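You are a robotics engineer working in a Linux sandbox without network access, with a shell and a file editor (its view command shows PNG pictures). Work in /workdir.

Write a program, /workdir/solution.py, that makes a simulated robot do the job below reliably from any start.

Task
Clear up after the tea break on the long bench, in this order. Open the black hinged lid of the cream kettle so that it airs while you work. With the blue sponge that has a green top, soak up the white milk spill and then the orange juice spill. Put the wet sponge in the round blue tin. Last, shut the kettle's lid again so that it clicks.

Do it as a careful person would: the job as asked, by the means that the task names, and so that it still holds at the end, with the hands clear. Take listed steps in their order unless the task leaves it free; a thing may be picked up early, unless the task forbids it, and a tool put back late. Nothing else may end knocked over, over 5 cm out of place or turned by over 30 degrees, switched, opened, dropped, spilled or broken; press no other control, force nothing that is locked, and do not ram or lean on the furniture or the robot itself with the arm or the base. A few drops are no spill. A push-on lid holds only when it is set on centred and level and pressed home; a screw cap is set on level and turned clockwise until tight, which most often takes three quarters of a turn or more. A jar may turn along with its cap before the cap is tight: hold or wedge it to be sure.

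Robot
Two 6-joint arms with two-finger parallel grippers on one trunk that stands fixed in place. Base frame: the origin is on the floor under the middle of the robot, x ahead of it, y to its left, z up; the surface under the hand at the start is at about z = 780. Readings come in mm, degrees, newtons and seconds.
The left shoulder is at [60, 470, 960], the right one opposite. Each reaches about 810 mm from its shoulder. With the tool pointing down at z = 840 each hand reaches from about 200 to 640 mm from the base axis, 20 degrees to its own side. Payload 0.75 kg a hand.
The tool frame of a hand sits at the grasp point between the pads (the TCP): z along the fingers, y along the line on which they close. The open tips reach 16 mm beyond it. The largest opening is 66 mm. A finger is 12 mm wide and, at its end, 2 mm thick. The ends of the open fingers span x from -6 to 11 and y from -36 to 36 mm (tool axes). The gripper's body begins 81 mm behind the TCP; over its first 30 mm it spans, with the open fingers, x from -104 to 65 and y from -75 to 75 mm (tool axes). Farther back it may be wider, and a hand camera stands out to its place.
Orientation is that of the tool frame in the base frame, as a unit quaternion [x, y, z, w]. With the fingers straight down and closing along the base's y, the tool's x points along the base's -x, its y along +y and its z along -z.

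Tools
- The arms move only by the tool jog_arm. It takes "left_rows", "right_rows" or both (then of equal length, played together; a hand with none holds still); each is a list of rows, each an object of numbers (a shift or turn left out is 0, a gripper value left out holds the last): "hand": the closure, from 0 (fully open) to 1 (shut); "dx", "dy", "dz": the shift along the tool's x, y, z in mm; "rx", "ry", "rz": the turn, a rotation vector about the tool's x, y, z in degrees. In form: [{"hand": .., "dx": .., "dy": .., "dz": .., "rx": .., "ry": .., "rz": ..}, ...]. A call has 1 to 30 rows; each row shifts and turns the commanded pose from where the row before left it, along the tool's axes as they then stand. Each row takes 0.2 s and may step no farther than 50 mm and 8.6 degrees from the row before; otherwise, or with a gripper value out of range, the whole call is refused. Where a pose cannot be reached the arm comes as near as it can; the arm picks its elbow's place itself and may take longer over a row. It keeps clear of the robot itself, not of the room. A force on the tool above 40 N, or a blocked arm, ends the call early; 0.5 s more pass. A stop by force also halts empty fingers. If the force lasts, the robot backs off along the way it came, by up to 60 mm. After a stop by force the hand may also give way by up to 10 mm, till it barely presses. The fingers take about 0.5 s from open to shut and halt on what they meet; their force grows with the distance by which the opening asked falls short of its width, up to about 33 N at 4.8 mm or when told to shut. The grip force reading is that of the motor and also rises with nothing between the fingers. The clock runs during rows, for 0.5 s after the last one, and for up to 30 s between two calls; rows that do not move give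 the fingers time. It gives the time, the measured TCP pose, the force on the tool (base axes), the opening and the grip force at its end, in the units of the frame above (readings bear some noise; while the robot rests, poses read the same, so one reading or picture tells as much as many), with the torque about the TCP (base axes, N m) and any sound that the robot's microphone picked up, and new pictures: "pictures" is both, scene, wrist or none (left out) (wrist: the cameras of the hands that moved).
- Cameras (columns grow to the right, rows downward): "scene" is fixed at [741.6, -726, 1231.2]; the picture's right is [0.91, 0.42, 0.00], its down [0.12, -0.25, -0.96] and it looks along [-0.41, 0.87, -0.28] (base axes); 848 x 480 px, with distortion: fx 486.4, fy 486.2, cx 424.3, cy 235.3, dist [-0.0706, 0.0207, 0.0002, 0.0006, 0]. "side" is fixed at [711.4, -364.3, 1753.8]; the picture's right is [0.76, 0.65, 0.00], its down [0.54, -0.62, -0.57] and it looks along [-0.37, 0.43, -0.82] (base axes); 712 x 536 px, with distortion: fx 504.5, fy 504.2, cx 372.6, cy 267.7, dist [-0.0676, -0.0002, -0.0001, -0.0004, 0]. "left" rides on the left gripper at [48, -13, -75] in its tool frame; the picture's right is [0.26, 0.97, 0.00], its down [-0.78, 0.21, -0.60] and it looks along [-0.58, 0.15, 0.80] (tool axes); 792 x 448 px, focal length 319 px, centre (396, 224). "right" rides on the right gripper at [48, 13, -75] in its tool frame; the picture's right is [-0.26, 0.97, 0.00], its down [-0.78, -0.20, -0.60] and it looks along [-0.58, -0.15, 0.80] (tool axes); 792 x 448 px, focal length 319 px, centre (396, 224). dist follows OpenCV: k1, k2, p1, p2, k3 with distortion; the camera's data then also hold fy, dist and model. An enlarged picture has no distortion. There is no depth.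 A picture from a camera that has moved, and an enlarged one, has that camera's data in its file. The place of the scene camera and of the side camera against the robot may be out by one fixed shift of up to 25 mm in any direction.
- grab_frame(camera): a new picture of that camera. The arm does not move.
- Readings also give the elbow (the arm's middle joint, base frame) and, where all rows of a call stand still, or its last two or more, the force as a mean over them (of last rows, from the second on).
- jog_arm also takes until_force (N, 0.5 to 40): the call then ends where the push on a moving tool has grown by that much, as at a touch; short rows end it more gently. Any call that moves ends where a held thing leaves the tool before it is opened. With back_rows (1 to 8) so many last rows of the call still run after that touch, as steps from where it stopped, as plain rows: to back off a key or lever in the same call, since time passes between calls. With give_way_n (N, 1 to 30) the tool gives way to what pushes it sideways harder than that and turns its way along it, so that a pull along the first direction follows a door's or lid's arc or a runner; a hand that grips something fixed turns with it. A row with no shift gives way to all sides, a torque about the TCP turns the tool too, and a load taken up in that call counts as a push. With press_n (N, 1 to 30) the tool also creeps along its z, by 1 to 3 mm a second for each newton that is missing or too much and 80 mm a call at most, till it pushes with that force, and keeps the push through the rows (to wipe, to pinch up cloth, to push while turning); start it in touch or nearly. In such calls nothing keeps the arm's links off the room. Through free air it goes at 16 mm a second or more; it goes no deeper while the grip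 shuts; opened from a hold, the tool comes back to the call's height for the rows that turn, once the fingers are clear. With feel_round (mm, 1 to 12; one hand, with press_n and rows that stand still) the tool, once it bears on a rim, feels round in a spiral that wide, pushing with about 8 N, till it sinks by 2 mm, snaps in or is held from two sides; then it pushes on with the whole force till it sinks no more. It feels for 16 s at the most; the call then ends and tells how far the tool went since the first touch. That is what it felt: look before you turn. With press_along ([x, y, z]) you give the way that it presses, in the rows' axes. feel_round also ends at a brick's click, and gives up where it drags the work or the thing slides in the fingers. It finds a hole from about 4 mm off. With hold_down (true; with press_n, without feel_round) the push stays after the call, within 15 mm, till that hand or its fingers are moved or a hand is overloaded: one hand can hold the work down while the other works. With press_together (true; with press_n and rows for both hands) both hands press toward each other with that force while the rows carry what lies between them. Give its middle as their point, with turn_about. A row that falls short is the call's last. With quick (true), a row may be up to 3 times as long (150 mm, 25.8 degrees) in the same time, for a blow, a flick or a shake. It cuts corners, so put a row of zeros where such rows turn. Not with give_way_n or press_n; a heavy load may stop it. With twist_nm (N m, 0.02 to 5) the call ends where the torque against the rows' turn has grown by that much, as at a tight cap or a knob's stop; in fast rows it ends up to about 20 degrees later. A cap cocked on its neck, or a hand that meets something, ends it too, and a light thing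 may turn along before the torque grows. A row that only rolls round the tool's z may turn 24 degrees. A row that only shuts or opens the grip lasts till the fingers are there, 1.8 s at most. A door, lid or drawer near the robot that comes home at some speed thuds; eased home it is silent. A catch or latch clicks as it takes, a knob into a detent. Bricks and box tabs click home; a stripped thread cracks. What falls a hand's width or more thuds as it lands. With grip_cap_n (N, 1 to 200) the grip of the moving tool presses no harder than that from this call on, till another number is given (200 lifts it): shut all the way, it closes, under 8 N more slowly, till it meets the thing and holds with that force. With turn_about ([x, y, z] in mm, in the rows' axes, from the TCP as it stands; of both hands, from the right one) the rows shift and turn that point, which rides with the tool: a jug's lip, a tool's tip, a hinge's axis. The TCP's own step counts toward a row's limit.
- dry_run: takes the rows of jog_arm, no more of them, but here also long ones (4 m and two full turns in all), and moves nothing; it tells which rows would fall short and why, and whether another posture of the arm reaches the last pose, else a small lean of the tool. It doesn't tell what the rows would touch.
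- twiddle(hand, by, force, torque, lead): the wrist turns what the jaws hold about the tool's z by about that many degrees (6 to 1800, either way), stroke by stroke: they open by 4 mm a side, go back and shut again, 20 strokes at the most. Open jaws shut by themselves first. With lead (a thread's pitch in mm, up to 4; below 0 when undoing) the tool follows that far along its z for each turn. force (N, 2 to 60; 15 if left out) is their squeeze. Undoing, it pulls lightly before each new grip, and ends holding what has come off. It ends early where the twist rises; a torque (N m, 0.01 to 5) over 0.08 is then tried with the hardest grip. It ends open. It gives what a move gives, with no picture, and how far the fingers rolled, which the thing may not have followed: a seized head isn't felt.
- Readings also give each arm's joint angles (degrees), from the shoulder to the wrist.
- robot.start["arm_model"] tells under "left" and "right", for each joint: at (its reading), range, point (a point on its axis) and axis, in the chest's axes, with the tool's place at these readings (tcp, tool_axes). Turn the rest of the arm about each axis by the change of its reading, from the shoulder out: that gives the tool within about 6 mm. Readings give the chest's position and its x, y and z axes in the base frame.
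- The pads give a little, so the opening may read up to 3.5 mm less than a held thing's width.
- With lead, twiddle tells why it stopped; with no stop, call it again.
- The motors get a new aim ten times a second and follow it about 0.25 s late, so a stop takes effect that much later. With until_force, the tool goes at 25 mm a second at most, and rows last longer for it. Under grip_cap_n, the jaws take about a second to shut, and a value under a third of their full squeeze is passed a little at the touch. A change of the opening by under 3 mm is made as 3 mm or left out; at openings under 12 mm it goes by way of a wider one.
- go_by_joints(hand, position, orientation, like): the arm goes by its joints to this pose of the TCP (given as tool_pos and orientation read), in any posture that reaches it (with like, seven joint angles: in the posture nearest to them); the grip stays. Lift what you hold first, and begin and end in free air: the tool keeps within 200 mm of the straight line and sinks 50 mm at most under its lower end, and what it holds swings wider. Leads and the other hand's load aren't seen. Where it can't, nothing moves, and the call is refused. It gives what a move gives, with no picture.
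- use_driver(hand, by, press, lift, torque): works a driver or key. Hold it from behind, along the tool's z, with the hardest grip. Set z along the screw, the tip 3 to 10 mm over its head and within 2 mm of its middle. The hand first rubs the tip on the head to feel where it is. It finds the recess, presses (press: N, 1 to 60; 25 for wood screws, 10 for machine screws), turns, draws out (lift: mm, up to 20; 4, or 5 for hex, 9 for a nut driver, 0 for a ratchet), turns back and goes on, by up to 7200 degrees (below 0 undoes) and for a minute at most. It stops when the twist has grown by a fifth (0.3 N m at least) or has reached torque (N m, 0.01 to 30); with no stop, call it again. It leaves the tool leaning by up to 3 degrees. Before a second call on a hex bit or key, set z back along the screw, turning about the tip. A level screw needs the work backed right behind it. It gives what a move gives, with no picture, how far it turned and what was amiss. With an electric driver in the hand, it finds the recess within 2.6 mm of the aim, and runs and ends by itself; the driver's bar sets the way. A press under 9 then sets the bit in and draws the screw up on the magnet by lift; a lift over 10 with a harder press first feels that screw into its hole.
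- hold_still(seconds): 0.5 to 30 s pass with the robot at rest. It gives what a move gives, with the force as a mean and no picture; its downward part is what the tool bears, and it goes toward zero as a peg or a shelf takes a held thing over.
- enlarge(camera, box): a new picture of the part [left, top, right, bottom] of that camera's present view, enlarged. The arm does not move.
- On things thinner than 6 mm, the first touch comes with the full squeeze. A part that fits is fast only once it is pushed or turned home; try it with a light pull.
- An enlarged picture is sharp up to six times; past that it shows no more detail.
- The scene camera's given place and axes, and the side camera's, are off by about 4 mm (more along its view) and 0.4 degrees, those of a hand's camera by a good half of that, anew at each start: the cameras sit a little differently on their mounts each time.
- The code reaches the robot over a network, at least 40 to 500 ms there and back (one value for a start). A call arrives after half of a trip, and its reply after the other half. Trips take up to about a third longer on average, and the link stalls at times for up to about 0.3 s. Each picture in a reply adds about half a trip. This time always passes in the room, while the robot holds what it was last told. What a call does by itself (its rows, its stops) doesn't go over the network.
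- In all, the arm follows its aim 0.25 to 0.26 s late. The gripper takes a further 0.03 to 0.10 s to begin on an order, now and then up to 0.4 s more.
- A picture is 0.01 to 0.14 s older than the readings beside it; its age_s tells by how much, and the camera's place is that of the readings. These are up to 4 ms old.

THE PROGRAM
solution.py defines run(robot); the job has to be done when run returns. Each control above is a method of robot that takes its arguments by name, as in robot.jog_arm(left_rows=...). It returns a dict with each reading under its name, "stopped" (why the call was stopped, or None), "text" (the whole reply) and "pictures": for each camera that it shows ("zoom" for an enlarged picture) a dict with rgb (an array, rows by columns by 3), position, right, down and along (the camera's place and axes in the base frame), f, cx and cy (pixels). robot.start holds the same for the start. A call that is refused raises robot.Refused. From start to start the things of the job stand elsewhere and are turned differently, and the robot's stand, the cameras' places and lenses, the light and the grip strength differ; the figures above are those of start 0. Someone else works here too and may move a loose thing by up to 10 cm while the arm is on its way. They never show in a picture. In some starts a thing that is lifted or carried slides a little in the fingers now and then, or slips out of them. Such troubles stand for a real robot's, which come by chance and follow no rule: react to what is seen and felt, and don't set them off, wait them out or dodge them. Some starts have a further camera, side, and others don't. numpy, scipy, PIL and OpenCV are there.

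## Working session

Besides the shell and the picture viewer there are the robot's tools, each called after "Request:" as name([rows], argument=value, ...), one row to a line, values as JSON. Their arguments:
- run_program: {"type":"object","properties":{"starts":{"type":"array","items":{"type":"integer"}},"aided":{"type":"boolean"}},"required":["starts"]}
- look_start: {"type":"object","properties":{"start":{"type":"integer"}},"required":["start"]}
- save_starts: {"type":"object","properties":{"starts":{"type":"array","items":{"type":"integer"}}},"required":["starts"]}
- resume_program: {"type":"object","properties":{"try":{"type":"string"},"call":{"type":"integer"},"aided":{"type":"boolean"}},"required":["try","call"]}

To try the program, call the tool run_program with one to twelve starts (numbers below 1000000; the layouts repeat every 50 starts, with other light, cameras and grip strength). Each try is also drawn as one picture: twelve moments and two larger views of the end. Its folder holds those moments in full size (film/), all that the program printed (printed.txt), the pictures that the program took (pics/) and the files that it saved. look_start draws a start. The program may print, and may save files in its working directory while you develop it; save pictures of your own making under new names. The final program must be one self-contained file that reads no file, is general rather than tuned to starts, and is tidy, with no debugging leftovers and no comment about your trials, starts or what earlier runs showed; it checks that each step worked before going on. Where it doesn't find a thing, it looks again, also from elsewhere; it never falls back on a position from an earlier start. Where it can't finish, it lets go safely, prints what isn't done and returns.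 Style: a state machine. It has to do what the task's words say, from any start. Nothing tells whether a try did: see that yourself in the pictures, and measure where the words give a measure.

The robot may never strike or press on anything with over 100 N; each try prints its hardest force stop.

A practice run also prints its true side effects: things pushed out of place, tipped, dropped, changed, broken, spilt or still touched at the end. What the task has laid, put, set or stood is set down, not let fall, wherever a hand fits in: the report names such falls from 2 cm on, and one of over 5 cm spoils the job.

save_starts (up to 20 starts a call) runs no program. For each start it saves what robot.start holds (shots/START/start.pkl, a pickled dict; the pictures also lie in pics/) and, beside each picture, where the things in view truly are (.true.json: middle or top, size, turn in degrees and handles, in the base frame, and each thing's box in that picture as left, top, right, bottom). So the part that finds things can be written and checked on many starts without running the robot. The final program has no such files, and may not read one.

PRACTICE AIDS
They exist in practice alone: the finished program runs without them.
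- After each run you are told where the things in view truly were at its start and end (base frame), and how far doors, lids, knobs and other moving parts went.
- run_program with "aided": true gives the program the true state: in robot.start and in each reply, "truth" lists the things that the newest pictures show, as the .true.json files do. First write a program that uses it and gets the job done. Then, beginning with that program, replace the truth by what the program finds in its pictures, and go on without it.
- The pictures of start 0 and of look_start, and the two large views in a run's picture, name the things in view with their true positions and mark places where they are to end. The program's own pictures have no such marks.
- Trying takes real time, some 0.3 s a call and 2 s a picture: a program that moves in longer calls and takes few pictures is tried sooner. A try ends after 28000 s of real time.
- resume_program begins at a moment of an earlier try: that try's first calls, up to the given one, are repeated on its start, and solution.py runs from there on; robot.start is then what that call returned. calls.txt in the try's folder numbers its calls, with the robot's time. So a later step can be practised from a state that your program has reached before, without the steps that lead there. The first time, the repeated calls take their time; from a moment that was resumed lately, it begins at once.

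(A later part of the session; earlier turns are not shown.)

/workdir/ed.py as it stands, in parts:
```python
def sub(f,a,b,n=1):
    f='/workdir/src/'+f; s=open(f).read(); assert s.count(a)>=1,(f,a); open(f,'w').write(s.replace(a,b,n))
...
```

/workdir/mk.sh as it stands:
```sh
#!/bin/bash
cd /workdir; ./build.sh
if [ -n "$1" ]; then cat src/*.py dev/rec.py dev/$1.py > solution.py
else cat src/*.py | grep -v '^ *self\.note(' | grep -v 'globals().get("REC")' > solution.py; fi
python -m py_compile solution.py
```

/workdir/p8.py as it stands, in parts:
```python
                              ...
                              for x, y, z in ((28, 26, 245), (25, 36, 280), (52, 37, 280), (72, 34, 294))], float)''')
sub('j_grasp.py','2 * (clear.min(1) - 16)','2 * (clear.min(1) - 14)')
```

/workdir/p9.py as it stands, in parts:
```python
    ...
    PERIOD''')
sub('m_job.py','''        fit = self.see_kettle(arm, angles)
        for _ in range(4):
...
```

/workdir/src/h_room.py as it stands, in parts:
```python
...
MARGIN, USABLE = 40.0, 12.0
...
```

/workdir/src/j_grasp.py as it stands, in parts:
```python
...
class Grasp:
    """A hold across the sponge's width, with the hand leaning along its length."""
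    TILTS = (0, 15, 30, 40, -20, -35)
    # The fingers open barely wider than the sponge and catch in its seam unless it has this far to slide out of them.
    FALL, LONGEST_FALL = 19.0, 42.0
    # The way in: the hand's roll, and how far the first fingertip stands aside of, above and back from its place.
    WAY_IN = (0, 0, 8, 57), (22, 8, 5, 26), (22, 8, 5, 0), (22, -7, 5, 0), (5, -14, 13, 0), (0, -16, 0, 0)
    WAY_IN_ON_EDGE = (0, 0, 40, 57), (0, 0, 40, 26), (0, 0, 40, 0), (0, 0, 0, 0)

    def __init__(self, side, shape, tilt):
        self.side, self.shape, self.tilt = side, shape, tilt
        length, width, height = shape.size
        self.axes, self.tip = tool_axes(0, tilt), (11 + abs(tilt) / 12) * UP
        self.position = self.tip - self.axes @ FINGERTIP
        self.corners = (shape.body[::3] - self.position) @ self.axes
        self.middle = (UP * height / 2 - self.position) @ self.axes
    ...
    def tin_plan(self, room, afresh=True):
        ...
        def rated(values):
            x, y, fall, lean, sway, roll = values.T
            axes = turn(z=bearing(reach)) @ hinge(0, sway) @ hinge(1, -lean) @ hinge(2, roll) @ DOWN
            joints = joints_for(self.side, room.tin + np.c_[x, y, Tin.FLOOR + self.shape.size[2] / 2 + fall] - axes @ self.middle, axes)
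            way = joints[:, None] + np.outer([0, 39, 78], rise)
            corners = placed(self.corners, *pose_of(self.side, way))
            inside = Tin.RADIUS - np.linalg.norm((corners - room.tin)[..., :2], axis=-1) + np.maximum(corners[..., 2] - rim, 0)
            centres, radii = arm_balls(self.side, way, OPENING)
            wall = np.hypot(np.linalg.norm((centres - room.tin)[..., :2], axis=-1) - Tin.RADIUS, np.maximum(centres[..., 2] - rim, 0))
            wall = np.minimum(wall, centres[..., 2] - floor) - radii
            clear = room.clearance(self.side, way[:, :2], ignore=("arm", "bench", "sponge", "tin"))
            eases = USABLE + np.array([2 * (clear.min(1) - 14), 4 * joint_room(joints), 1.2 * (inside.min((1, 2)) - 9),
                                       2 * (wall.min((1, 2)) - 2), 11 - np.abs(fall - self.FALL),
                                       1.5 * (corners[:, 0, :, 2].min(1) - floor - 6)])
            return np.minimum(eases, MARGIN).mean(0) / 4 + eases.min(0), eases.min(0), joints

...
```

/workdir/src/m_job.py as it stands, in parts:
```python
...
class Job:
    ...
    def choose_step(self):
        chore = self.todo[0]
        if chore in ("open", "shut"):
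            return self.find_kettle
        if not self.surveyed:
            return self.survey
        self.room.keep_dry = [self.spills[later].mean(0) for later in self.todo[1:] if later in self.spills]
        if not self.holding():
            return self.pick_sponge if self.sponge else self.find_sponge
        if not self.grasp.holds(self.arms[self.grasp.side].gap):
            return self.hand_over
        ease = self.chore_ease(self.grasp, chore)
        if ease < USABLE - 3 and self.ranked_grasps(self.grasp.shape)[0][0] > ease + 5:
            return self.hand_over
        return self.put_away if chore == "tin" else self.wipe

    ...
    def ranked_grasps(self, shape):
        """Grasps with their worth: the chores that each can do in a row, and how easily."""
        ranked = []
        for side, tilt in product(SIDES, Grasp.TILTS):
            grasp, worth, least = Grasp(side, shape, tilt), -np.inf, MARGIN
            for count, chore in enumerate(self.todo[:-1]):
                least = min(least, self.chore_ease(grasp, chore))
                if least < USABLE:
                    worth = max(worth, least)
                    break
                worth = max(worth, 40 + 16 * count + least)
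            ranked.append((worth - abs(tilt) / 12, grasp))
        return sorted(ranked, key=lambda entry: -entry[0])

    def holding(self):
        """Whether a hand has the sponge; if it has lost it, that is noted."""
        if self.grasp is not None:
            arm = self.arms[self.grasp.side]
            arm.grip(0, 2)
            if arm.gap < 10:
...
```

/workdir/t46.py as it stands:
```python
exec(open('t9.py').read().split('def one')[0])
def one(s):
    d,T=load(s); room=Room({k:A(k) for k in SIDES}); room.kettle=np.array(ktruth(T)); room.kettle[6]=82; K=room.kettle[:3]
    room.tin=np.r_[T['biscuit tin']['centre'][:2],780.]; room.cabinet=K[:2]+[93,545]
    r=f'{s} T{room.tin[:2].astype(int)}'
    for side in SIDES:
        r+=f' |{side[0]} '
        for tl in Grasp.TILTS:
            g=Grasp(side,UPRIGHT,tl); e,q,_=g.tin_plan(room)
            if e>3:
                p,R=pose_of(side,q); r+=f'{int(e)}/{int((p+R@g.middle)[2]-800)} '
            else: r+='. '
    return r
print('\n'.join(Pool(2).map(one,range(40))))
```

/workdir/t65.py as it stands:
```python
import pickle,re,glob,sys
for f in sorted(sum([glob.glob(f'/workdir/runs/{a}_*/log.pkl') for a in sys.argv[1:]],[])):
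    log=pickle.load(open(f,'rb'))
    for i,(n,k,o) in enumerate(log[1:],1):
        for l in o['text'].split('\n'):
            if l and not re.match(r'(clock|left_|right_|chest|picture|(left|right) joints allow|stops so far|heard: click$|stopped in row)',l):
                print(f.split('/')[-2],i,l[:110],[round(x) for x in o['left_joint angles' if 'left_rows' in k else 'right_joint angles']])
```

```bash
cd /workdir && cat > p70.py <<'E'
from ed import *
sub('j_grasp.py','''            eases = USABLE + np.array([''','''            slope = np.degrees(np.arcsin(np.abs(axes[:, 2] @ self.axes[0])))
            eases = USABLE + np.array([self.STEEPEST - slope, ''')
sub('j_grasp.py','''    FALL, LONGEST_FALL = 19.0, 42.0
''','''    FALL, LONGEST_FALL = 19.0, 42.0
    # Let go at a steeper slope than this, the sponge may stay standing on its end.
    STEEPEST = 42.0
''')
E
PYTHONPATH=. python p70.py; ./build.sh; sed 's/range(40)/[0,20,21,28,1,15,19,33,37,13,32,7]/; s/if e>3/if e>-8/' t46.py > t71.py; time python t71.py; grep -n "USABLE\|MARGIN" src/h_room.py | head -4
```

```text
0 T[ 645 -167] |l . . . . . .  |r 5/36 3/38 4/37 5/36 7/34 5/34 
20 T[ 636 -104] |l -1/42 -1/39 -2/43 0/39 -5/34 -1/41  |r 10/31 6/35 5/36 6/34 11/27 11/30 
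21 T[622 -26] |l 8/33 5/36 7/34 7/34 9/31 8/33  |r 2/39 0/42 -1/37 3/38 -1/38 -2/27 
28 T[681 -94] |l . . . . . .  |r 5/36 6/34 6/35 7/34 3/38 0/41 
1 T[577 -79] |l 5/36 4/37 6/34 6/35 8/33 7/34  |r 9/32 9/32 10/31 11/30 7/34 8/32 
15 T[588 -98] |l -2/41 -1/43 -2/42 -3/38 -1/42 -2/44  |r 8/33 9/32 9/32 10/31 7/34 8/33 
19 T[587 -96] |l -2/43 -2/43 -1/43 3/38 -2/43 -3/42  |r 7/34 9/32 9/32 10/31 7/34 8/33 
33 T[ 645 -217] |l . . . . . .  |r 7/34 9/32 10/31 11/30 8/33 9/32 
37 T[530 -92] |l 11/30 6/34 9/32 9/31 14/27 16/25  |r 17/24 17/24 18/23 17/24 21/20 22/18 
13 T[ 571 -159] |l -1/41 0/41 -2/43 0/41 0/41 -2/43  |r 12/29 12/29 13/28 14/27 12/29 12/29 
32 T[580 -14] |l 13/28 12/28 16/25 14/27 20/21 22/19  |r 10/31 9/32 10/31 8/33 13/28 13/27 
7 T[575 -21] |l 14/27 14/27 16/24 14/27 19/22 22/19  |r 10/31 7/34 9/32 9/32 15/26 14/26 
5:MARGIN, USABLE = 40.0, 12.0
54:        gaps = [z - BENCH + (MARGIN if "bench" in ignore else MARGIN / 2), corner_gap(x - PLATE_EDGE, z - PLATE_TOP)]
66:            gaps.append(corner_gap(np.hypot(x - self.sponge[0], y - self.sponge[1]) - 50, z - BENCH - 32) + MARGIN / 2)
68:            gaps.append(ball_gaps(centres, *self.other(side).balls()) - MARGIN / 4)
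real	1m7.528s
user	1m32.871s
sys	0m26.299s
```

```bash
cd /workdir && grep -E " pick | over | drag|TROUBLE|wipe " runs/044_start320/notes.txt | cut -c1-200; echo; grep -E " pick | over | drag|TROUBLE|wipe " runs/044_start300/notes.txt | cut -c1-200; echo;  grep -E " pick | over | drag|TROUBLE|wipe " runs/044_start321/notes.txt | cut -c1-200; cat replay.py
```

```text
[35] 86s pick left 15 61.15 1 39.10 
[51] 125s wipe milk [382.8 38.8 780 ] -53.18 39.00 
[59] 157s wipe juice [486 188.7 780 ] -43.44 38.83 
[67] 185s over [352.8 308.8 780 ] 60 
[78] 232s pick left -20 241.25 -1 38.48 
[92] 276s over [352.8 278.8 780 ] 80 
[103] 324s pick left -20 263.20 -1 40.00 
[113] 363s over [382.8 278.8 780 ] 220 
[126] 404s pick left -20 229.27 -1 40.00 
[129] 425s pick left -35 228.85 -1 40.00 
[147] 469s over [352.8 68.8 780 ] 60 
[159] 521s pick right 30 62.91 1 40.00 

[33] 85s pick left -20 -80.79 -1 40.00 
[36] 94s pick left -20 -80.31 -1 40.00 
[47] 119s wipe milk [378.1 -16.1 780 ] -186.80 36.83 
[54] 147s wipe juice [483.6 136.4 780 ] -138.22 37.33 
[62] 175s over [348.1 103.9 780 ] 60 
[74] 218s pick right 30 67.22 1 40.00 
[77] 231s pick right 30 67.23 1 40.00 

[34] 83s pick left 15 -5.17 -1 40.00 
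[37] 98s pick left 15 -7.20 -1 40.00 
[55] 135s wipe milk [395.8 33.8 780 ] -52.41 39.00 
[64] 167s wipe milk [394.8 33.4 780 ] -32.52 38.67 
[72] 198s wipe juice [496.3 190.7 780 ] -2.62 38.50 
"exact replay of a recorded run with the same program up to a call; returns the namespace and the job"
import pickle, os, tempfile, sys
class End(BaseException): pass
def replay(run,upto,src='solution.py'):
    log=pickle.load(open(f'/workdir/runs/{run}/log.pkl','rb'))
    class R:
        Refused=type('Refused',(Exception,),{})
        start=log[0][2]; i=0
        def jog_arm(s,**k):
            if s.i>=upto or s.i+1>=len(log): raise End
            s.i+=1
            assert set(k)==set(log[s.i][1]),(s.i,list(k),list(log[s.i][1]))
            return log[s.i][2]
        go_by_joints=jog_arm
    ns={}; exec(compile(open('/workdir/'+src).read(),src,'exec'),ns); os.chdir(tempfile.mkdtemp())
    r=ns['REC'][0]=ns['Rec'](R()); r.job=ns['Job'](r)
    try: r.job.run()
    except End: pass
    os.chdir('/workdir'); return ns,r.job,log
```

```bash
cd /workdir && grep -n "STEEPEST" src/j_grasp.py && cat > p71.py <<'E'
from ed import *
sub('m_job.py','''            ranked.append((worth - abs(tilt) / 12, grasp))
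        return sorted(ranked, key=lambda entry: -entry[0])
''','''            ranked.append((worth - abs(tilt) / 12, grasp))
        ranked.sort(key=lambda entry: -entry[0])
        return [(worth - 45 * self.worth_changing(worth + 1, ranked[0][0]), grasp) for worth, grasp in ranked]

    def worth_changing(self, ease, best):
        """Whether a grasp with this ease is so poor that the sponge should be set down and taken up in the best one."""
        return ease < min(USABLE - 3, best - 4 - self.visits[self.hand_over])
''')
sub('m_job.py','''        if ease < USABLE - 3 and self.ranked_grasps(self.grasp.shape)[0][0] > ease + 5:
''','''        if ease < USABLE and self.worth_changing(ease, self.ranked_grasps(self.grasp.shape)[0][0]):
''')
E
PYTHONPATH=. python p71.py; ./build.sh; ./mk.sh d2; cp solution.py sol_045.py; awk 'length>130 {print FILENAME": "FNR": "length}' src/*.py
```

```text
11:    STEEPEST = 42.0
93:            eases = USABLE + np.array([self.STEEPEST - slope, 2 * (clear.min(1) - 14), 4 * joint_room(joints), 1.2 * (inside.min((1, 2)) - 9),
src/b_kin.py: 22: 131
src/d_fit.py: 165: 166
src/i_arm.py: 74: 134
src/j_grasp.py: 84: 136
src/j_grasp.py: 89: 134
src/j_grasp.py: 93: 142
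src/m_job.py: 243: 132
src/m_job.py: 478: 132
src/m_job.py: 599: 134
src/m_job.py: 663: 246
```

```bash
cd /workdir && sed -n '22p' src/b_kin.py; sed -n '165p' src/d_fit.py; sed -n '74p' src/i_arm.py; sed -n '80,98p' src/j_grasp.py; sed -n '243p;478p;599p;663p' src/m_job.py
```

```text
                         + [(0, 0, z, radius) for z, radius in ((125, 32), (155, 28), (185, 26), (220, 35), (260, 39), (300, 42))],
            if globals().get("REC"): REC[0].job.note("cal", name, view.arm.side[0], unmoved.cost - solution.cost, fit.origin[:2] - self.places[self.latest[name]][:2])
        """Run along a joint path. In a stretched arm friction alone can set off a force stop, so it goes on while it gains ground."""

        def rated(values):
            x, y, fall, lean, sway, roll = values.T
            axes = turn(z=bearing(reach)) @ hinge(0, sway) @ hinge(1, -lean) @ hinge(2, roll) @ DOWN
            joints = joints_for(self.side, room.tin + np.c_[x, y, Tin.FLOOR + self.shape.size[2] / 2 + fall] - axes @ self.middle, axes)
            way = joints[:, None] + np.outer([0, 39, 78], rise)
            corners = placed(self.corners, *pose_of(self.side, way))
            inside = Tin.RADIUS - np.linalg.norm((corners - room.tin)[..., :2], axis=-1) + np.maximum(corners[..., 2] - rim, 0)
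            centres, radii = arm_balls(self.side, way, OPENING)
            wall = np.hypot(np.linalg.norm((centres - room.tin)[..., :2], axis=-1) - Tin.RADIUS, np.maximum(centres[..., 2] - rim, 0))
            wall = np.minimum(wall, centres[..., 2] - floor) - radii
            clear = room.clearance(self.side, way[:, :2], ignore=("arm", "bench", "sponge", "tin"))
            slope = np.degrees(np.arcsin(np.abs(axes[:, 2] @ self.axes[0])))
            eases = USABLE + np.array([self.STEEPEST - slope, 2 * (clear.min(1) - 14), 4 * joint_room(joints), 1.2 * (inside.min((1, 2)) - 9),
                                       2 * (wall.min((1, 2)) - 2), 11 - np.abs(fall - self.FALL),
                                       1.5 * (corners[:, 0, :, 2].min(1) - floor - 6)])
            return np.minimum(eases, MARGIN).mean(0) / 4 + eases.min(0), eases.min(0), joints

        spread = np.array([18.0, 18.0, 6.0, 18.0, 25.0, 30.0])
        self.lid_arm.through([fit.reading(point - axes @ FINGERTIP, axes) for point in (*way, way[-1] + 45 * UP)], 9, touching=True)
                self.note("risen", (before & outline).sum() / ((before | outline).sum() + 1.0), outline.sum(), self.truth("sponge"))
        best = (eases + self.pick_worth(grasp.shape, places, headings) - np.linalg.norm(places - arm.position, axis=1) / 100).argmax()
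        self.note("low", ease, self.room.tin, "miss", arm.position - pose_of(arm.side, joints)[0], "aim", arm.position + arm.axes @ self.grasp.middle - self.room.tin, self.truth("sponge") - self.truth("biscuit tin") + 42 * UP if REC[0].T else "")
```

Request:
run_program(starts=[350,370,371,378,365,369,351,383,355,360,362,377])

```text
start 350: the program ran to its end; ended at 398 s after 132 calls; force stops 0; side effects: sponge was let fall 3 cm into its place; picture: runs/045_start350/film.png
truly, at the start (base frame, mm): kettle lid middle [380.0, -254.0, 979.0], turned to -0.0 degrees (shut 0.0, open 82.0); sponge middle [327.0, 237.0, 796.0]; biscuit tin middle [645.0, -167.0, 822.0], turned -141.0 degrees; kettle middle [380.0, -282.0, 878.0], turned -90.0 degrees; kettle switch middle [283.0, -306.0, 802.0], turned to -0.0 degrees (shut 0.0, open 14.0); old television middle [673.0, 640.0, 1272.0], turned -90.0 degrees; yellow pot middle [400.0, -440.0, 830.0], turned 180.0 degrees
truly, at the end (base frame, mm): kettle lid middle [381.0, -255.0, 979.0], turned to -0.0 degrees (shut 0.0, open 82.0); sponge middle [647.0, -199.0, 800.0]; biscuit tin middle [647.0, -171.0, 822.0], turned -140.0 degrees; yellow pot middle [400.0, -440.0, 830.0], turned 180.0 degrees; kettle middle [381.0, -283.0, 878.0], turned -88.0 degrees; old television middle [673.0, 640.0, 1272.0], turned -90.0 degrees; kettle switch middle [285.0, -310.0, 802.0], turned to 0.0 degrees (shut 0.0, open 14.0)
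truly, parts that move: kettle lid turns from 0 (shut) to 82 (open) degrees: -0 at the start, -0 to 82 on the way, -0 at the end; kettle switch turns from 0 (shut) to 14 (open) degrees: -0 at the start, -0 to -0 on the way, 0 at the end
All done.

start 370: the program ran to its end; ended at 413 s after 139 calls; force stops 0; side effects: sponge was let fall 3 cm into its place; picture: runs/045_start370/film.png
truly, at the start (base frame, mm): kettle lid middle [380.0, -204.0, 979.0], turned to -0.0 degrees (shut 0.0, open 82.0); sponge middle [305.0, 221.0, 796.0]; biscuit tin middle [636.0, -104.0, 822.0], turned -98.0 degrees; kettle middle [380.0, -232.0, 878.0], turned -90.0 degrees; kettle switch middle [283.0, -256.0, 802.0], turned to -0.0 degrees (shut 0.0, open 14.0); old television middle [673.0, 690.0, 1272.0], turned -90.0 degrees
truly, at the end (base frame, mm): kettle lid middle [380.0, -204.0, 979.0], turned to -0.0 degrees (shut 0.0, open 82.0); sponge middle [634.0, -98.0, 800.0]; biscuit tin middle [633.0, -106.0, 822.0], turned -99.0 degrees; yellow pot middle [400.0, -390.0, 830.0], turned 180.0 degrees; kettle middle [380.0, -232.0, 878.0], turned -90.0 degrees; old television middle [673.0, 690.0, 1272.0], turned -90.0 degrees; kettle switch middle [283.0, -256.0, 802.0], turned to 0.0 degrees (shut 0.0, open 14.0)
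truly, parts that move: kettle lid turns from 0 (shut) to 82 (open) degrees: -0 at the start, -0 to 82 on the way, -0 at the end; kettle switch turns from 0 (shut) to 14 (open) degrees: -0 at the start, -0 to -0 on the way, 0 at the end
All done.

start 371: the program ran to its end; ended at 294 s after 108 calls; force stops 0; side effects: none; picture: runs/045_start371/film.png
truly, at the start (base frame, mm): kettle lid middle [380.0, -204.0, 979.0], turned to -0.0 degrees (shut 0.0, open 82.0); sponge middle [355.0, 256.0, 796.0]; biscuit tin middle [622.0, -26.0, 822.0], turned -27.0 degrees; kettle middle [380.0, -232.0, 878.0], turned -90.0 degrees; kettle switch middle [283.0, -256.0, 802.0], turned to -0.0 degrees (shut 0.0, open 14.0); old television middle [673.0, 690.0, 1272.0], turned -90.0 degrees
truly, at the end (base frame, mm): kettle lid middle [381.0, -203.0, 979.0], turned to -0.0 degrees (shut 0.0, open 82.0); sponge middle [606.0, -15.0, 800.0]; biscuit tin middle [616.0, -19.0, 822.0], turned -31.0 degrees; yellow pot middle [400.0, -390.0, 830.0], turned 180.0 degrees; old television middle [673.0, 690.0, 1272.0], turned -90.0 degrees; kettle middle [380.0, -231.0, 878.0], turned -90.0 degrees; kettle switch middle [284.0, -256.0, 802.0], turned to 0.0 degrees (shut 0.0, open 14.0)
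truly, parts that move: kettle lid turns from 0 (shut) to 82 (open) degrees: -0 at the start, -0 to 82 on the way, -0 at the end; kettle switch turns from 0 (shut) to 14 (open) degrees: -0 at the start, -0 to -0 on the way, 0 at the end
All done.

start 378: the program ran to its end; ended at 405 s after 139 calls; force stops 1, the hardest at 40 N; side effects: sponge was let fall 4 cm into its place; picture: runs/045_start378/film.png
truly, at the start (base frame, mm): kettle lid middle [430.0, -254.0, 979.0], turned to -0.0 degrees (shut 0.0, open 82.0); sponge middle [337.0, 177.0, 796.0]; biscuit tin middle [681.0, -94.0, 822.0], turned -150.0 degrees; kettle middle [430.0, -282.0, 878.0], turned -90.0 degrees; kettle switch middle [333.0, -306.0, 802.0], turned to -0.0 degrees (shut 0.0, open 14.0); yellow pot middle [450.0, -440.0, 830.0], turned 180.0 degrees
truly, at the end (base frame, mm): kettle lid middle [430.0, -255.0, 979.0], turned to -0.0 degrees (shut 0.0, open 82.0); sponge middle [656.0, -101.0, 800.0]; biscuit tin middle [681.0, -94.0, 822.0], turned -150.0 degrees; yellow pot middle [450.0, -440.0, 830.0], turned 180.0 degrees; kettle switch middle [334.0, -310.0, 802.0], turned to 0.0 degrees (shut 0.0, open 14.0); kettle middle [430.0, -283.0, 878.0], turned -88.0 degrees
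truly, parts that move: kettle lid turns from 0 (shut) to 82 (open) degrees: -0 at the start, -0 to 82 on the way, -0 at the end; kettle switch turns from 0 (shut) to 14 (open) degrees: -0 at the start, -0 to -0 on the way, 0 at the end
All done.

start 365: the program ran to its end; ended at 386 s after 128 calls; force stops 0; side effects: sponge was let fall 3 cm into its place; picture: runs/045_start365/film.png
truly, at the start (base frame, mm): kettle lid middle [331.0, -253.0, 979.0], turned to -0.0 degrees (shut 0.0, open 82.0); sponge middle [263.0, 290.0, 796.0]; biscuit tin middle [588.0, -98.0, 822.0], turned -49.0 degrees; kettle middle [330.0, -281.0, 878.0], turned -90.0 degrees; old television middle [622.0, 640.0, 1272.0], turned -90.0 degrees; kettle switch middle [233.0, -305.0, 802.0], turned to -0.0 degrees (shut 0.0, open 14.0); yellow pot middle [350.0, -440.0, 830.0], turned -180.0 degrees
truly, at the end (base frame, mm): kettle lid middle [331.0, -255.0, 979.0], turned to -0.0 degrees (shut 0.0, open 82.0); sponge middle [566.0, -107.0, 800.0]; biscuit tin middle [588.0, -98.0, 822.0], turned -50.0 degrees; yellow pot middle [350.0, -440.0, 830.0], turned -180.0 degrees; old television middle [622.0, 640.0, 1272.0], turned -90.0 degrees; kettle middle [331.0, -283.0, 878.0], turned -89.0 degrees; kettle switch middle [235.0, -309.0, 802.0], turned to 0.0 degrees (shut 0.0, open 14.0)
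truly, parts that move: kettle lid turns from 0 (shut) to 82 (open) degrees: -0 at the start, -0 to 82 on the way, -0 at the end; kettle switch turns from 0 (shut) to 14 (open) degrees: -0 at the start, -0 to -0 on the way, 0 at the end
All done.

start 369: the program ran to its end; ended at 418 s after 139 calls; force stops 0; side effects: sponge was let fall 2 cm into its place; picture: runs/045_start369/film.png
truly, at the start (base frame, mm): kettle lid middle [330.0, -254.0, 979.0], turned to -0.0 degrees (shut 0.0, open 82.0); sponge middle [326.0, 228.0, 796.0]; biscuit tin middle [587.0, -96.0, 822.0], turned -72.0 degrees; kettle middle [330.0, -282.0, 878.0], turned -90.0 degrees; kettle switch middle [233.0, -306.0, 802.0], turned to -0.0 degrees (shut 0.0, open 14.0); yellow pot middle [350.0, -440.0, 830.0], turned 180.0 degrees
truly, at the end (base frame, mm): kettle lid middle [331.0, -255.0, 979.0], turned to -0.0 degrees (shut 0.0, open 82.0); sponge middle [558.0, -110.0, 800.0]; biscuit tin middle [587.0, -97.0, 822.0], turned -71.0 degrees; yellow pot middle [350.0, -440.0, 830.0], turned 180.0 degrees; old television middle [623.0, 640.0, 1272.0], turned -90.0 degrees; kettle middle [330.0, -283.0, 878.0], turned -90.0 degrees; kettle switch middle [233.0, -307.0, 802.0], turned to 0.0 degrees (shut 0.0, open 14.0)
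truly, parts that move: kettle lid turns from 0 (shut) to 82 (open) degrees: -0 at the start, -0 to 81.9 on the way, -0 at the end; kettle switch turns from 0 (shut) to 14 (open) degrees: -0 at the start, -0 to -0 on the way, 0 at the end
All done.

start 351: the program ran to its end; ended at 428 s after 140 calls; force stops 0; side effects: sponge was let fall 3 cm into its place; picture: runs/045_start351/film.png
truly, at the start (base frame, mm): kettle lid middle [330.0, -254.0, 979.0], turned to -0.0 degrees (shut 0.0, open 82.0); sponge middle [310.0, 282.0, 796.0]; biscuit tin middle [577.0, -79.0, 822.0], turned 175.0 degrees; kettle middle [330.0, -282.0, 878.0], turned -90.0 degrees; old television middle [623.0, 640.0, 1272.0], turned -90.0 degrees; kettle switch middle [233.0, -306.0, 802.0], turned to -0.0 degrees (shut 0.0, open 14.0); yellow pot middle [350.0, -440.0, 830.0], turned 180.0 degrees
truly, at the end (base frame, mm): kettle lid middle [332.0, -255.0, 979.0], turned to -0.0 degrees (shut 0.0, open 82.0); sponge middle [544.0, -98.0, 800.0]; biscuit tin middle [577.0, -79.0, 822.0], turned 175.0 degrees; old television middle [623.0, 640.0, 1272.0], turned -90.0 degrees; yellow pot middle [350.0, -440.0, 830.0], turned 180.0 degrees; kettle middle [332.0, -283.0, 878.0], turned -89.0 degrees; kettle switch middle [236.0, -309.0, 802.0], turned to 0.0 degrees (shut 0.0, open 14.0)
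truly, parts that move: kettle lid turns from 0 (shut) to 82 (open) degrees: -0 at the start, -0 to 81.9 on the way, -0 at the end; kettle switch turns from 0 (shut) to 14 (open) degrees: -0 at the start, -0 to -0 on the way, 0 at the end
All done.

start 383: the program ran to its end; ended at 404 s after 139 calls; force stops 0; side effects: sponge was let fall 3 cm into its place; picture: runs/045_start383/film.png
truly, at the start (base frame, mm): kettle lid middle [381.0, -303.0, 979.0], turned to -0.0 degrees (shut 0.0, open 82.0); sponge middle [320.0, 106.0, 796.0]; biscuit tin middle [645.0, -217.0, 822.0], turned 67.0 degrees; kettle middle [380.0, -331.0, 878.0], turned -90.0 degrees; old television middle [672.0, 590.0, 1272.0], turned -90.0 degrees; kettle switch middle [283.0, -355.0, 802.0], turned to -0.0 degrees (shut 0.0, open 14.0); yellow pot middle [400.0, -490.0, 830.0], turned -180.0 degrees
truly, at the end (base frame, mm): kettle lid middle [382.0, -303.0, 979.0], turned to -0.0 degrees (shut 0.0, open 82.0); sponge middle [599.0, -217.0, 800.0]; biscuit tin middle [642.0, -218.0, 822.0], turned 66.0 degrees; yellow pot middle [400.0, -490.0, 830.0], turned -180.0 degrees; kettle middle [382.0, -331.0, 878.0], turned -90.0 degrees; old television middle [672.0, 590.0, 1272.0], turned -90.0 degrees; kettle switch middle [286.0, -355.0, 802.0], turned to 0.0 degrees (shut 0.0, open 14.0)
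truly, parts that move: kettle lid turns from 0 (shut) to 82 (open) degrees: -0 at the start, -0 to 81.8 on the way, -0 at the end; kettle switch turns from 0 (shut) to 14 (open) degrees: -0 at the start, -0 to -0 on the way, 0 at the end
All done.

start 355: the program ran to its end; ended at 385 s after 135 calls; force stops 0; side effects: sponge was let fall 3 cm into its place; picture: runs/045_start355/film.png
truly, at the start (base frame, mm): kettle lid middle [330.0, -154.0, 979.0], turned to -0.0 degrees (shut 0.0, open 82.0); sponge middle [301.0, 214.0, 796.0]; biscuit tin middle [575.0, -58.0, 822.0], turned -117.0 degrees; kettle middle [330.0, -182.0, 878.0], turned -90.0 degrees; kettle switch middle [233.0, -206.0, 802.0], turned to -0.0 degrees (shut 0.0, open 14.0); yellow pot middle [350.0, -340.0, 830.0], turned 180.0 degrees
truly, at the end (base frame, mm): kettle lid middle [329.0, -157.0, 979.0], turned to -0.0 degrees (shut 0.0, open 82.0); sponge middle [581.0, -51.0, 800.0]; biscuit tin middle [575.0, -47.0, 822.0], turned -121.0 degrees; yellow pot middle [350.0, -340.0, 830.0], turned 180.0 degrees; old television middle [623.0, 740.0, 1272.0], turned -90.0 degrees
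truly, parts that move: kettle lid turns from 0 (shut) to 82 (open) degrees: -0 at the start, -0 to 82 on the way, -0 at the end; kettle switch turns from 0 (shut) to 14 (open) degrees: -0 at the start, -0 to -0 on the way, 0 at the end
pry_catch: the right arm does not reach that far
All done.

start 360: the program ran to its end; ended at 402 s after 142 calls; force stops 0; side effects: none; picture: runs/045_start360/film.png
truly, at the start (base frame, mm): kettle lid middle [330.0, -304.0, 979.0], turned to -0.0 degrees (shut 0.0, open 82.0); sponge middle [300.0, 70.0, 796.0]; biscuit tin middle [597.0, -167.0, 822.0], turned 22.0 degrees; kettle middle [330.0, -332.0, 878.0], turned -90.0 degrees; old television middle [623.0, 590.0, 1272.0], turned -90.0 degrees; kettle switch middle [233.0, -356.0, 802.0], turned to -0.0 degrees (shut 0.0, open 14.0); yellow pot middle [350.0, -490.0, 830.0], turned 180.0 degrees
truly, at the end (base frame, mm): kettle lid middle [332.0, -304.0, 979.0], turned to -0.0 degrees (shut 0.0, open 82.0); sponge middle [592.0, -167.0, 800.0]; biscuit tin middle [597.0, -167.0, 822.0], turned 22.0 degrees; old television middle [623.0, 590.0, 1272.0], turned -90.0 degrees; yellow pot middle [350.0, -490.0, 830.0], turned 180.0 degrees; kettle middle [332.0, -332.0, 878.0], turned -89.0 degrees; kettle switch middle [236.0, -358.0, 802.0], turned to 0.0 degrees (shut 0.0, open 14.0)
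truly, parts that move: kettle lid turns from 0 (shut) to 82 (open) degrees: -0 at the start, -0 to 81.9 on the way, -0 at the end; kettle switch turns from 0 (shut) to 14 (open) degrees: -0 at the start, -0 to -0 on the way, 0 at the end
All done.

start 362: the program ran to its end; ended at 471 s after 136 calls; force stops 0; side effects: none; picture: runs/045_start362/film.png
truly, at the start (base frame, mm): kettle lid middle [330.0, -254.0, 979.0], turned to -0.0 degrees (shut 0.0, open 82.0); sponge middle [315.0, 270.0, 796.0]; biscuit tin middle [543.0, -211.0, 822.0], turned 87.0 degrees; kettle middle [330.0, -282.0, 878.0], turned -90.0 degrees; old television middle [623.0, 640.0, 1272.0], turned -90.0 degrees; kettle switch middle [233.0, -306.0, 802.0], turned to -0.0 degrees (shut 0.0, open 14.0); yellow pot middle [350.0, -440.0, 830.0], turned 180.0 degrees
truly, at the end (base frame, mm): kettle lid middle [332.0, -253.0, 979.0], turned to -0.0 degrees (shut 0.0, open 82.0); sponge middle [542.0, -208.0, 800.0]; biscuit tin middle [543.0, -211.0, 822.0], turned 87.0 degrees; old television middle [623.0, 640.0, 1272.0], turned -90.0 degrees; yellow pot middle [350.0, -440.0, 830.0], turned 180.0 degrees; kettle middle [332.0, -281.0, 878.0], turned -90.0 degrees; kettle switch middle [235.0, -305.0, 802.0], turned to 0.0 degrees (shut 0.0, open 14.0)
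truly, parts that move: kettle lid turns from 0 (shut) to 82 (open) degrees: -0 at the start, -0 to 81.9 on the way, -0 at the end; kettle switch turns from 0 (shut) to 14 (open) degrees: -0 at the start, -0 to -0 on the way, 0 at the end
All done.

start 377: the program ran to its end; ended at 382 s after 125 calls; force stops 0; side effects: none; picture: runs/045_start377/film.png
truly, at the start (base frame, mm): kettle lid middle [380.0, -304.0, 979.0], turned to -0.0 degrees (shut 0.0, open 82.0); sponge middle [304.0, 251.0, 796.0]; biscuit tin middle [605.0, -241.0, 822.0], turned -174.0 degrees; kettle middle [380.0, -332.0, 878.0], turned -90.0 degrees; kettle switch middle [283.0, -356.0, 802.0], turned to -0.0 degrees (shut 0.0, open 14.0); old television middle [673.0, 590.0, 1272.0], turned -90.0 degrees; yellow pot middle [400.0, -490.0, 830.0], turned 180.0 degrees
truly, at the end (base frame, mm): kettle lid middle [381.0, -304.0, 979.0], turned to -0.0 degrees (shut 0.0, open 82.0); sponge middle [600.0, -241.0, 800.0]; biscuit tin middle [605.0, -241.0, 822.0], turned -174.0 degrees; yellow pot middle [400.0, -490.0, 830.0], turned 180.0 degrees; kettle middle [380.0, -332.0, 878.0], turned -90.0 degrees; kettle switch middle [284.0, -356.0, 802.0], turned to 0.0 degrees (shut 0.0, open 14.0); old television middle [673.0, 590.0, 1272.0], turned -90.0 degrees
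truly, parts that move: kettle lid turns from 0 (shut) to 82 (open) degrees: -0 at the start, -0 to 81.7 on the way, -0 at the end; kettle switch turns from 0 (shut) to 14 (open) degrees: -0 at the start, -0 to -0 on the way, 0 at the end
All done.
```

```bash
cd /workdir && head -12 runs/045_start355/notes.txt | cut -c1-220; head -8 runs/045_start355/fits.txt | cut -c1-220; echo; grep -E " tin | low |opened|risen|drawn off|stop|bump" runs/045_start378/notes.txt | tail -12 | cut -c1-220; python t65.py 045; for s in 350 370 365 369 351 383 355 371; do grep -E " low [0-9]" runs/045_start$s/notes.txt | cut -c1-200; done
```

```text
[4] 13s cal kettle r 0.15 [-1 -0.5] 
[7] 18s cal kettle r 0.15 [0.6 1.1] 
[9] 22s tip [45 -0 188.4] 
[12] 32s levered 6 9.70 
[15] 36s drawn [56.4 -3.9 209.8] 2.12 0.69 
[15] 36s TROUBLE pry_catch the right arm does not reach that far  
[24] 60s cal kettle r 1.27 [-6.6 -1.8] 
[29] 67s cal kettle r 0.47 [-1.4 -2.9] 
[33] 74s cal kettle r 0.33 [-0.6 -1.5] 
[35] 78s tip [44.9 0.3 188.8] 
[37] 86s levered 3 9.00 
[40] 90s drawn [54.5 -2.7 209.5] 1.82 0.79 
0 [331.3 -140.7 780.5 91.5 0.1 -0  0 ] 0.83 193 tip [54.8 57.4 359.2]
4 [329.2 -142.4 778.5 92.3 0.4 0.5 -0.6] 0.76 184 tip [71.4 9.8 256.6]
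7 [330.6 -141.2 779.4 91.2 0.2 -0.7 0.7] 0.70 201 tip [54.8 6.6 213.8]
21 [335.9 -142.8 780.4 90.8 -0.3 -0.1 -0.8] 0.81 203 tip [17.5 29.9 444.8]
24 [328.1 -144.2 780.6 92.5 -0.1 0.4 1.2] 0.78 184 tip [73.4 1.6 248.2]
29 [328.3 -146.7 779.2 91.5 -0.3 0.7 0.9] 0.77 207 tip [58.1 6.2 211.5]
33 [328.6 -146.8 780.7 91 -0.9 -0.7 0.5] 0.69 193 tip [55.1 3.3 213.5]
44 [334.2 -150.9 779.9 95.7 -1.2 -1.6 1.4] 0.81 207 tip [9.2 1.1 289.1]

[66] 210s opened  
[70] 216s risen 0.73 32255  
[72] 220s risen 0.71 22823  
[75] 231s cal tin r 0.29 [0.6 -4.7] 
[90] 271s tin [689.6 -81.6 780 ] 7.31 [36 64.6 29.2 -14.5 55.8 26.8] 
[93] 289s cal tin l -0.02 [-1.2 1.7] 
[102] 306s low 7.32 [688.8 -80.4 780 ] miss [1.4 0.5 1.4] aim [-32.5 -10.6 56.1]  
[103] 308s opened  
[107] 314s risen 0.53 22472  
[109] 317s risen 0.58 13052  
[110] 320s drawn off  
[112] 326s cal tin r 0.42 [-2.8 -4.4] 
045_start355 16 right hand out of reach, approached as far as the arm can: row 2 (row 2: joint 5 at its end (1 is at the shoul [64, 46, 0, 29, -24, 126, 51]
[97] 296s low 3.99 [647 -161 780] miss [0.2 -0.9 -0.6] aim [-5.9 -41.8 57.2]  
[103] 328s low 11.98 [634.2 -97.4 780 ] miss [1 1.4 -0.6] aim [1 4.8 49.2]  
[92] 299s low 10.22 [586.1 -99.5 780 ] miss [0.7 0.6 0.8] aim [-31.5 -12 52.6]  
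[104] 337s low 9.51 [590.7 -99.1 780 ] miss [-0.9 -0.3 -0.4] aim [-34 -13.9 52.1]  
[103] 336s low 12.84 [568.5 -77.7 780 ] miss [0.4 0.2 1.4] aim [-28.5 -17.8 50.5]  
[102] 312s low 10.98 [642.9 -213.7 780 ] miss [-0.4 -0.1 -0.5] aim [-34.1 7.3 50.5]  
[100] 293s low 12.43 [564.4 -51.4 780 ] miss [-0.2 -0.4 3.6] aim [-6.8 2 53.2]  
[73] 212s low 12.29 [608.2 -8 780 ] miss [0 -1.2 3.4] aim [-6.7 3.3 53.2]  
```

```bash
cd /workdir && cat src/e_kettle.py; cat t34.py
```

```text
# ---------------------------------------------------------------- the kettle

def spouted(radius, tip, z):
    """A ring that bulges out to the spout's tip."""
    bulge = np.exp(-(wrapped(np.arange(0, 360, 3.0)) / 18) ** 2)[:, None]
    return ring(1, 0, 120) * (radius + (tip - radius) * bulge) + UP * z


class Kettle:
    """Axis at the origin, spout toward +x, heights over the bench."""
    PERIOD, SHEEN = 360.0, 0.0
    HINGE = np.array([-58.5, 0.0, 199.0])
    KNOB = np.array([14.5, 0.0, 222.0])
    RIM, LID_FRONT = 196.0, 42.0
    BODY = rings([(76, 11), (78, 22), (68, 90), (62.5, 165)])
    BAND, LIP = spouted(58, 77, 192), spouted(58.7, 80, 195.5)
    LID = np.minimum(rings([(57.5, 197.5), (58.5, 199), (57, 201), (46.8, 204.8), (23.4, 208.7)]), [LID_FRONT, 999, 999])
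    HEAD = rings([(8.3, 217), (11.3, 220.2), (11.3, 223.8), (8.3, 227)], 36, 13.5)
    CREAM = unit(np.array([1.0, 0.7, 0.0]))
    BODY_BALLS = np.array([(0, 0, 25, 80), (0, 0, 85, 72), (0, 0, 138, 66), (62, 0, 180, 22), (-80, 0, 172, 22),
                           (-112, 0, 165, 22), (-120, 0, 125, 22), (-116, 0, 85, 22), (-95, 0, 45, 24)]
                          + [(*point, 22) for point in ring(40, 180, 10)], float)
    LID_BALLS = np.array([(*point, 13) for point in np.minimum(ring(47, 201, 14), [30, 999, 999])]
                         + [(0, 0, 202, 18), (*KNOB, 13)], float)

    @classmethod
    def posed(cls, points, moving, angle):
        return np.where(np.reshape(moving, (-1, 1)), (points - cls.HINGE) @ turn(y=-angle).T + cls.HINGE, points)

    @classmethod
    def edges(cls, fit):
        eye = fit.eye()
        lid_eye = cls.posed(eye, True, -fit.angle)[0]

        def clear_of_lid(points):
            points = cls.posed(points, True, -fit.angle)
            share = (cls.HINGE[2] - points[:, 2]) / (lid_eye[2] - points[:, 2])
            cross = points + share[:, None] * (lid_eye - points)
            return (share < 0) | (share > 1) | (np.hypot(*cross[:, :2].T) > 58) | (cross[:, 0] > cls.LID_FRONT + 1)

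        parts = []
        points, normals = fit.outline(cls.BODY)
        cross = points + (eye - points) * ((cls.RIM - points[:, 2]) / (eye[2] - points[:, 2]))[:, None]
        beside_rim = np.hypot(*cross[:, :2].T) > 59 + 22 * np.exp(-(bearing(cross.T) / 18) ** 2)
        keep = (points[:, 2] < 160) & clear_of_lid(points) & beside_rim
        parts.append((points[keep], normals[keep], cls.CREAM, False))
        outward = unit(np.cross(np.roll(cls.BAND, -1, 0) - np.roll(cls.BAND, 1, 0), UP))
        sight = unit(eye - cls.BAND)
        flare = np.clip(np.hypot(*cls.BAND[:, :2].T) - 57, 0, None) / 30
        facing = (sight * outward).sum(1) - flare * sight[:, 2]
        keep = (facing > 0.25) & (cls.BAND[:, 0] > -50)
        parts.append((cls.BAND[keep], fit.curve(cls.BAND, UP)[keep], cls.CREAM, False))
        keep = (facing < 0) & clear_of_lid(cls.LIP)
        parts.append((cls.LIP[keep], fit.curve(cls.LIP, outward)[keep], np.zeros(3), False))
        for cloud in (cls.LID, cls.HEAD):
            points, normals = fit.outline(cls.posed(cloud, True, fit.angle), 4.0)
            keep = clear_of_lid(points) if cloud is cls.HEAD else np.ones(len(points), bool)
            parts.append((cls.posed(points, True, -fit.angle)[keep], normals[keep], np.zeros(3), True))
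        return joined(parts)

    @classmethod
    def balls(cls, origin, heading, angle):
        centres = np.vstack([cls.BODY_BALLS[:, :3], cls.posed(cls.LID_BALLS[:, :3], True, angle)])
        return placed(centres, origin, turn(z=heading)), np.r_[cls.BODY_BALLS[:, 3], cls.LID_BALLS[:, 3]]

    @classmethod
    def search(cls, view, angles):
        """The best fit anywhere on the bench: a dark top on a bright body on a dark ground."""
        flank = np.vstack([arc(radius, z, 55, 5) for radius, z in ((76, 30), (69, 85), (64, 140), (60, 180))])
        patches = (flank, view.bright), (arc(93, 0, 90, 10), ~view.bright), (rings([(22, 203), (44, 203)], 9), ~view.bright)
        places = bench_grid(10.0)
        errors = [(x, y, 0) for x in (-4, 0, 4) for y in (-4, 0, 4)]
        scores = np.array([view.likeness(places, patches, error) for error in errors])
        states = []
        for i in peaks(places, scores.max(0), 60.0, 3):
            states += [[*places[i], heading, *errors[scores[:, i].argmax()][:2], angle]
                       for heading in range(0, 360, 30) for angle in angles]
        return best_fit(view, cls, states)

    @classmethod
    def near(cls, view, state, angles, believed):
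        """The best fit near this state. From above the open mouth looks much like the shut lid, so belief counts too."""
        rough = [best_fit(view, cls, scattered([*state, angle], 14)) for angle in angles]
        fits = [best_fit(view, cls, scattered(fit.state, 12, 0.5), 2.0) for fit in rough]
        return max(fits, key=lambda fit: fit.match + 0.07 * (abs(fit.angle - believed) < 45))

    @classmethod
    def knob_pose(cls, angle, back=0.0):
        """The grip on the knob, closing along the hinge; the hand leans over as the lid rises."""
        axes = tool_axes(180, -min(65.0, 10 + 0.7 * angle))
        return cls.posed(cls.KNOB, True, angle)[0] - (8 + back) * axes[:, 2], axes

    @classmethod
    def spout_pose(cls, facing, back=0.0, lever=0.0):
        """Fingertips in the spout, under the lid's front edge; `lever` rocks them over the spout's lip."""
        axes = turn(y=22) @ tool_axes(facing, 8)
        position = np.array([43.5, 0.0, 186.0]) - axes @ FINGERTIP - back * axes[:, 2]
        lip = np.array([69.0, 0.0, cls.RIM])
        return lip + turn(y=lever) @ (position - lip) + [lever / 4.5, 0, 0], turn(y=lever) @ axes
import pickle,sys,numpy as np,cv2
ims=[]
for a in sys.argv[1:]:
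    run,ids=a.split(':'); log=pickle.load(open(f'runs/{run}/log.pkl','rb'))
    for i in map(int,ids.split(',')):
        while 'pictures' not in log[i][1]: i-=1
        im=(255*(list(log[i][2]['pictures'].values())[0]['rgb'][...,::-1]/255)**.6).astype(np.uint8).copy()
        cv2.putText(im,f'{run[4:]} {i}',(8,24),0,.8,(0,0,255),2); ims.append(cv2.resize(im,(528,299)))
while len(ims)%3: ims.append(ims[0]*0)
cv2.imwrite('v/a.png',np.vstack([np.hstack(ims[k:k+3]) for k in range(0,len(ims),3)]))
```

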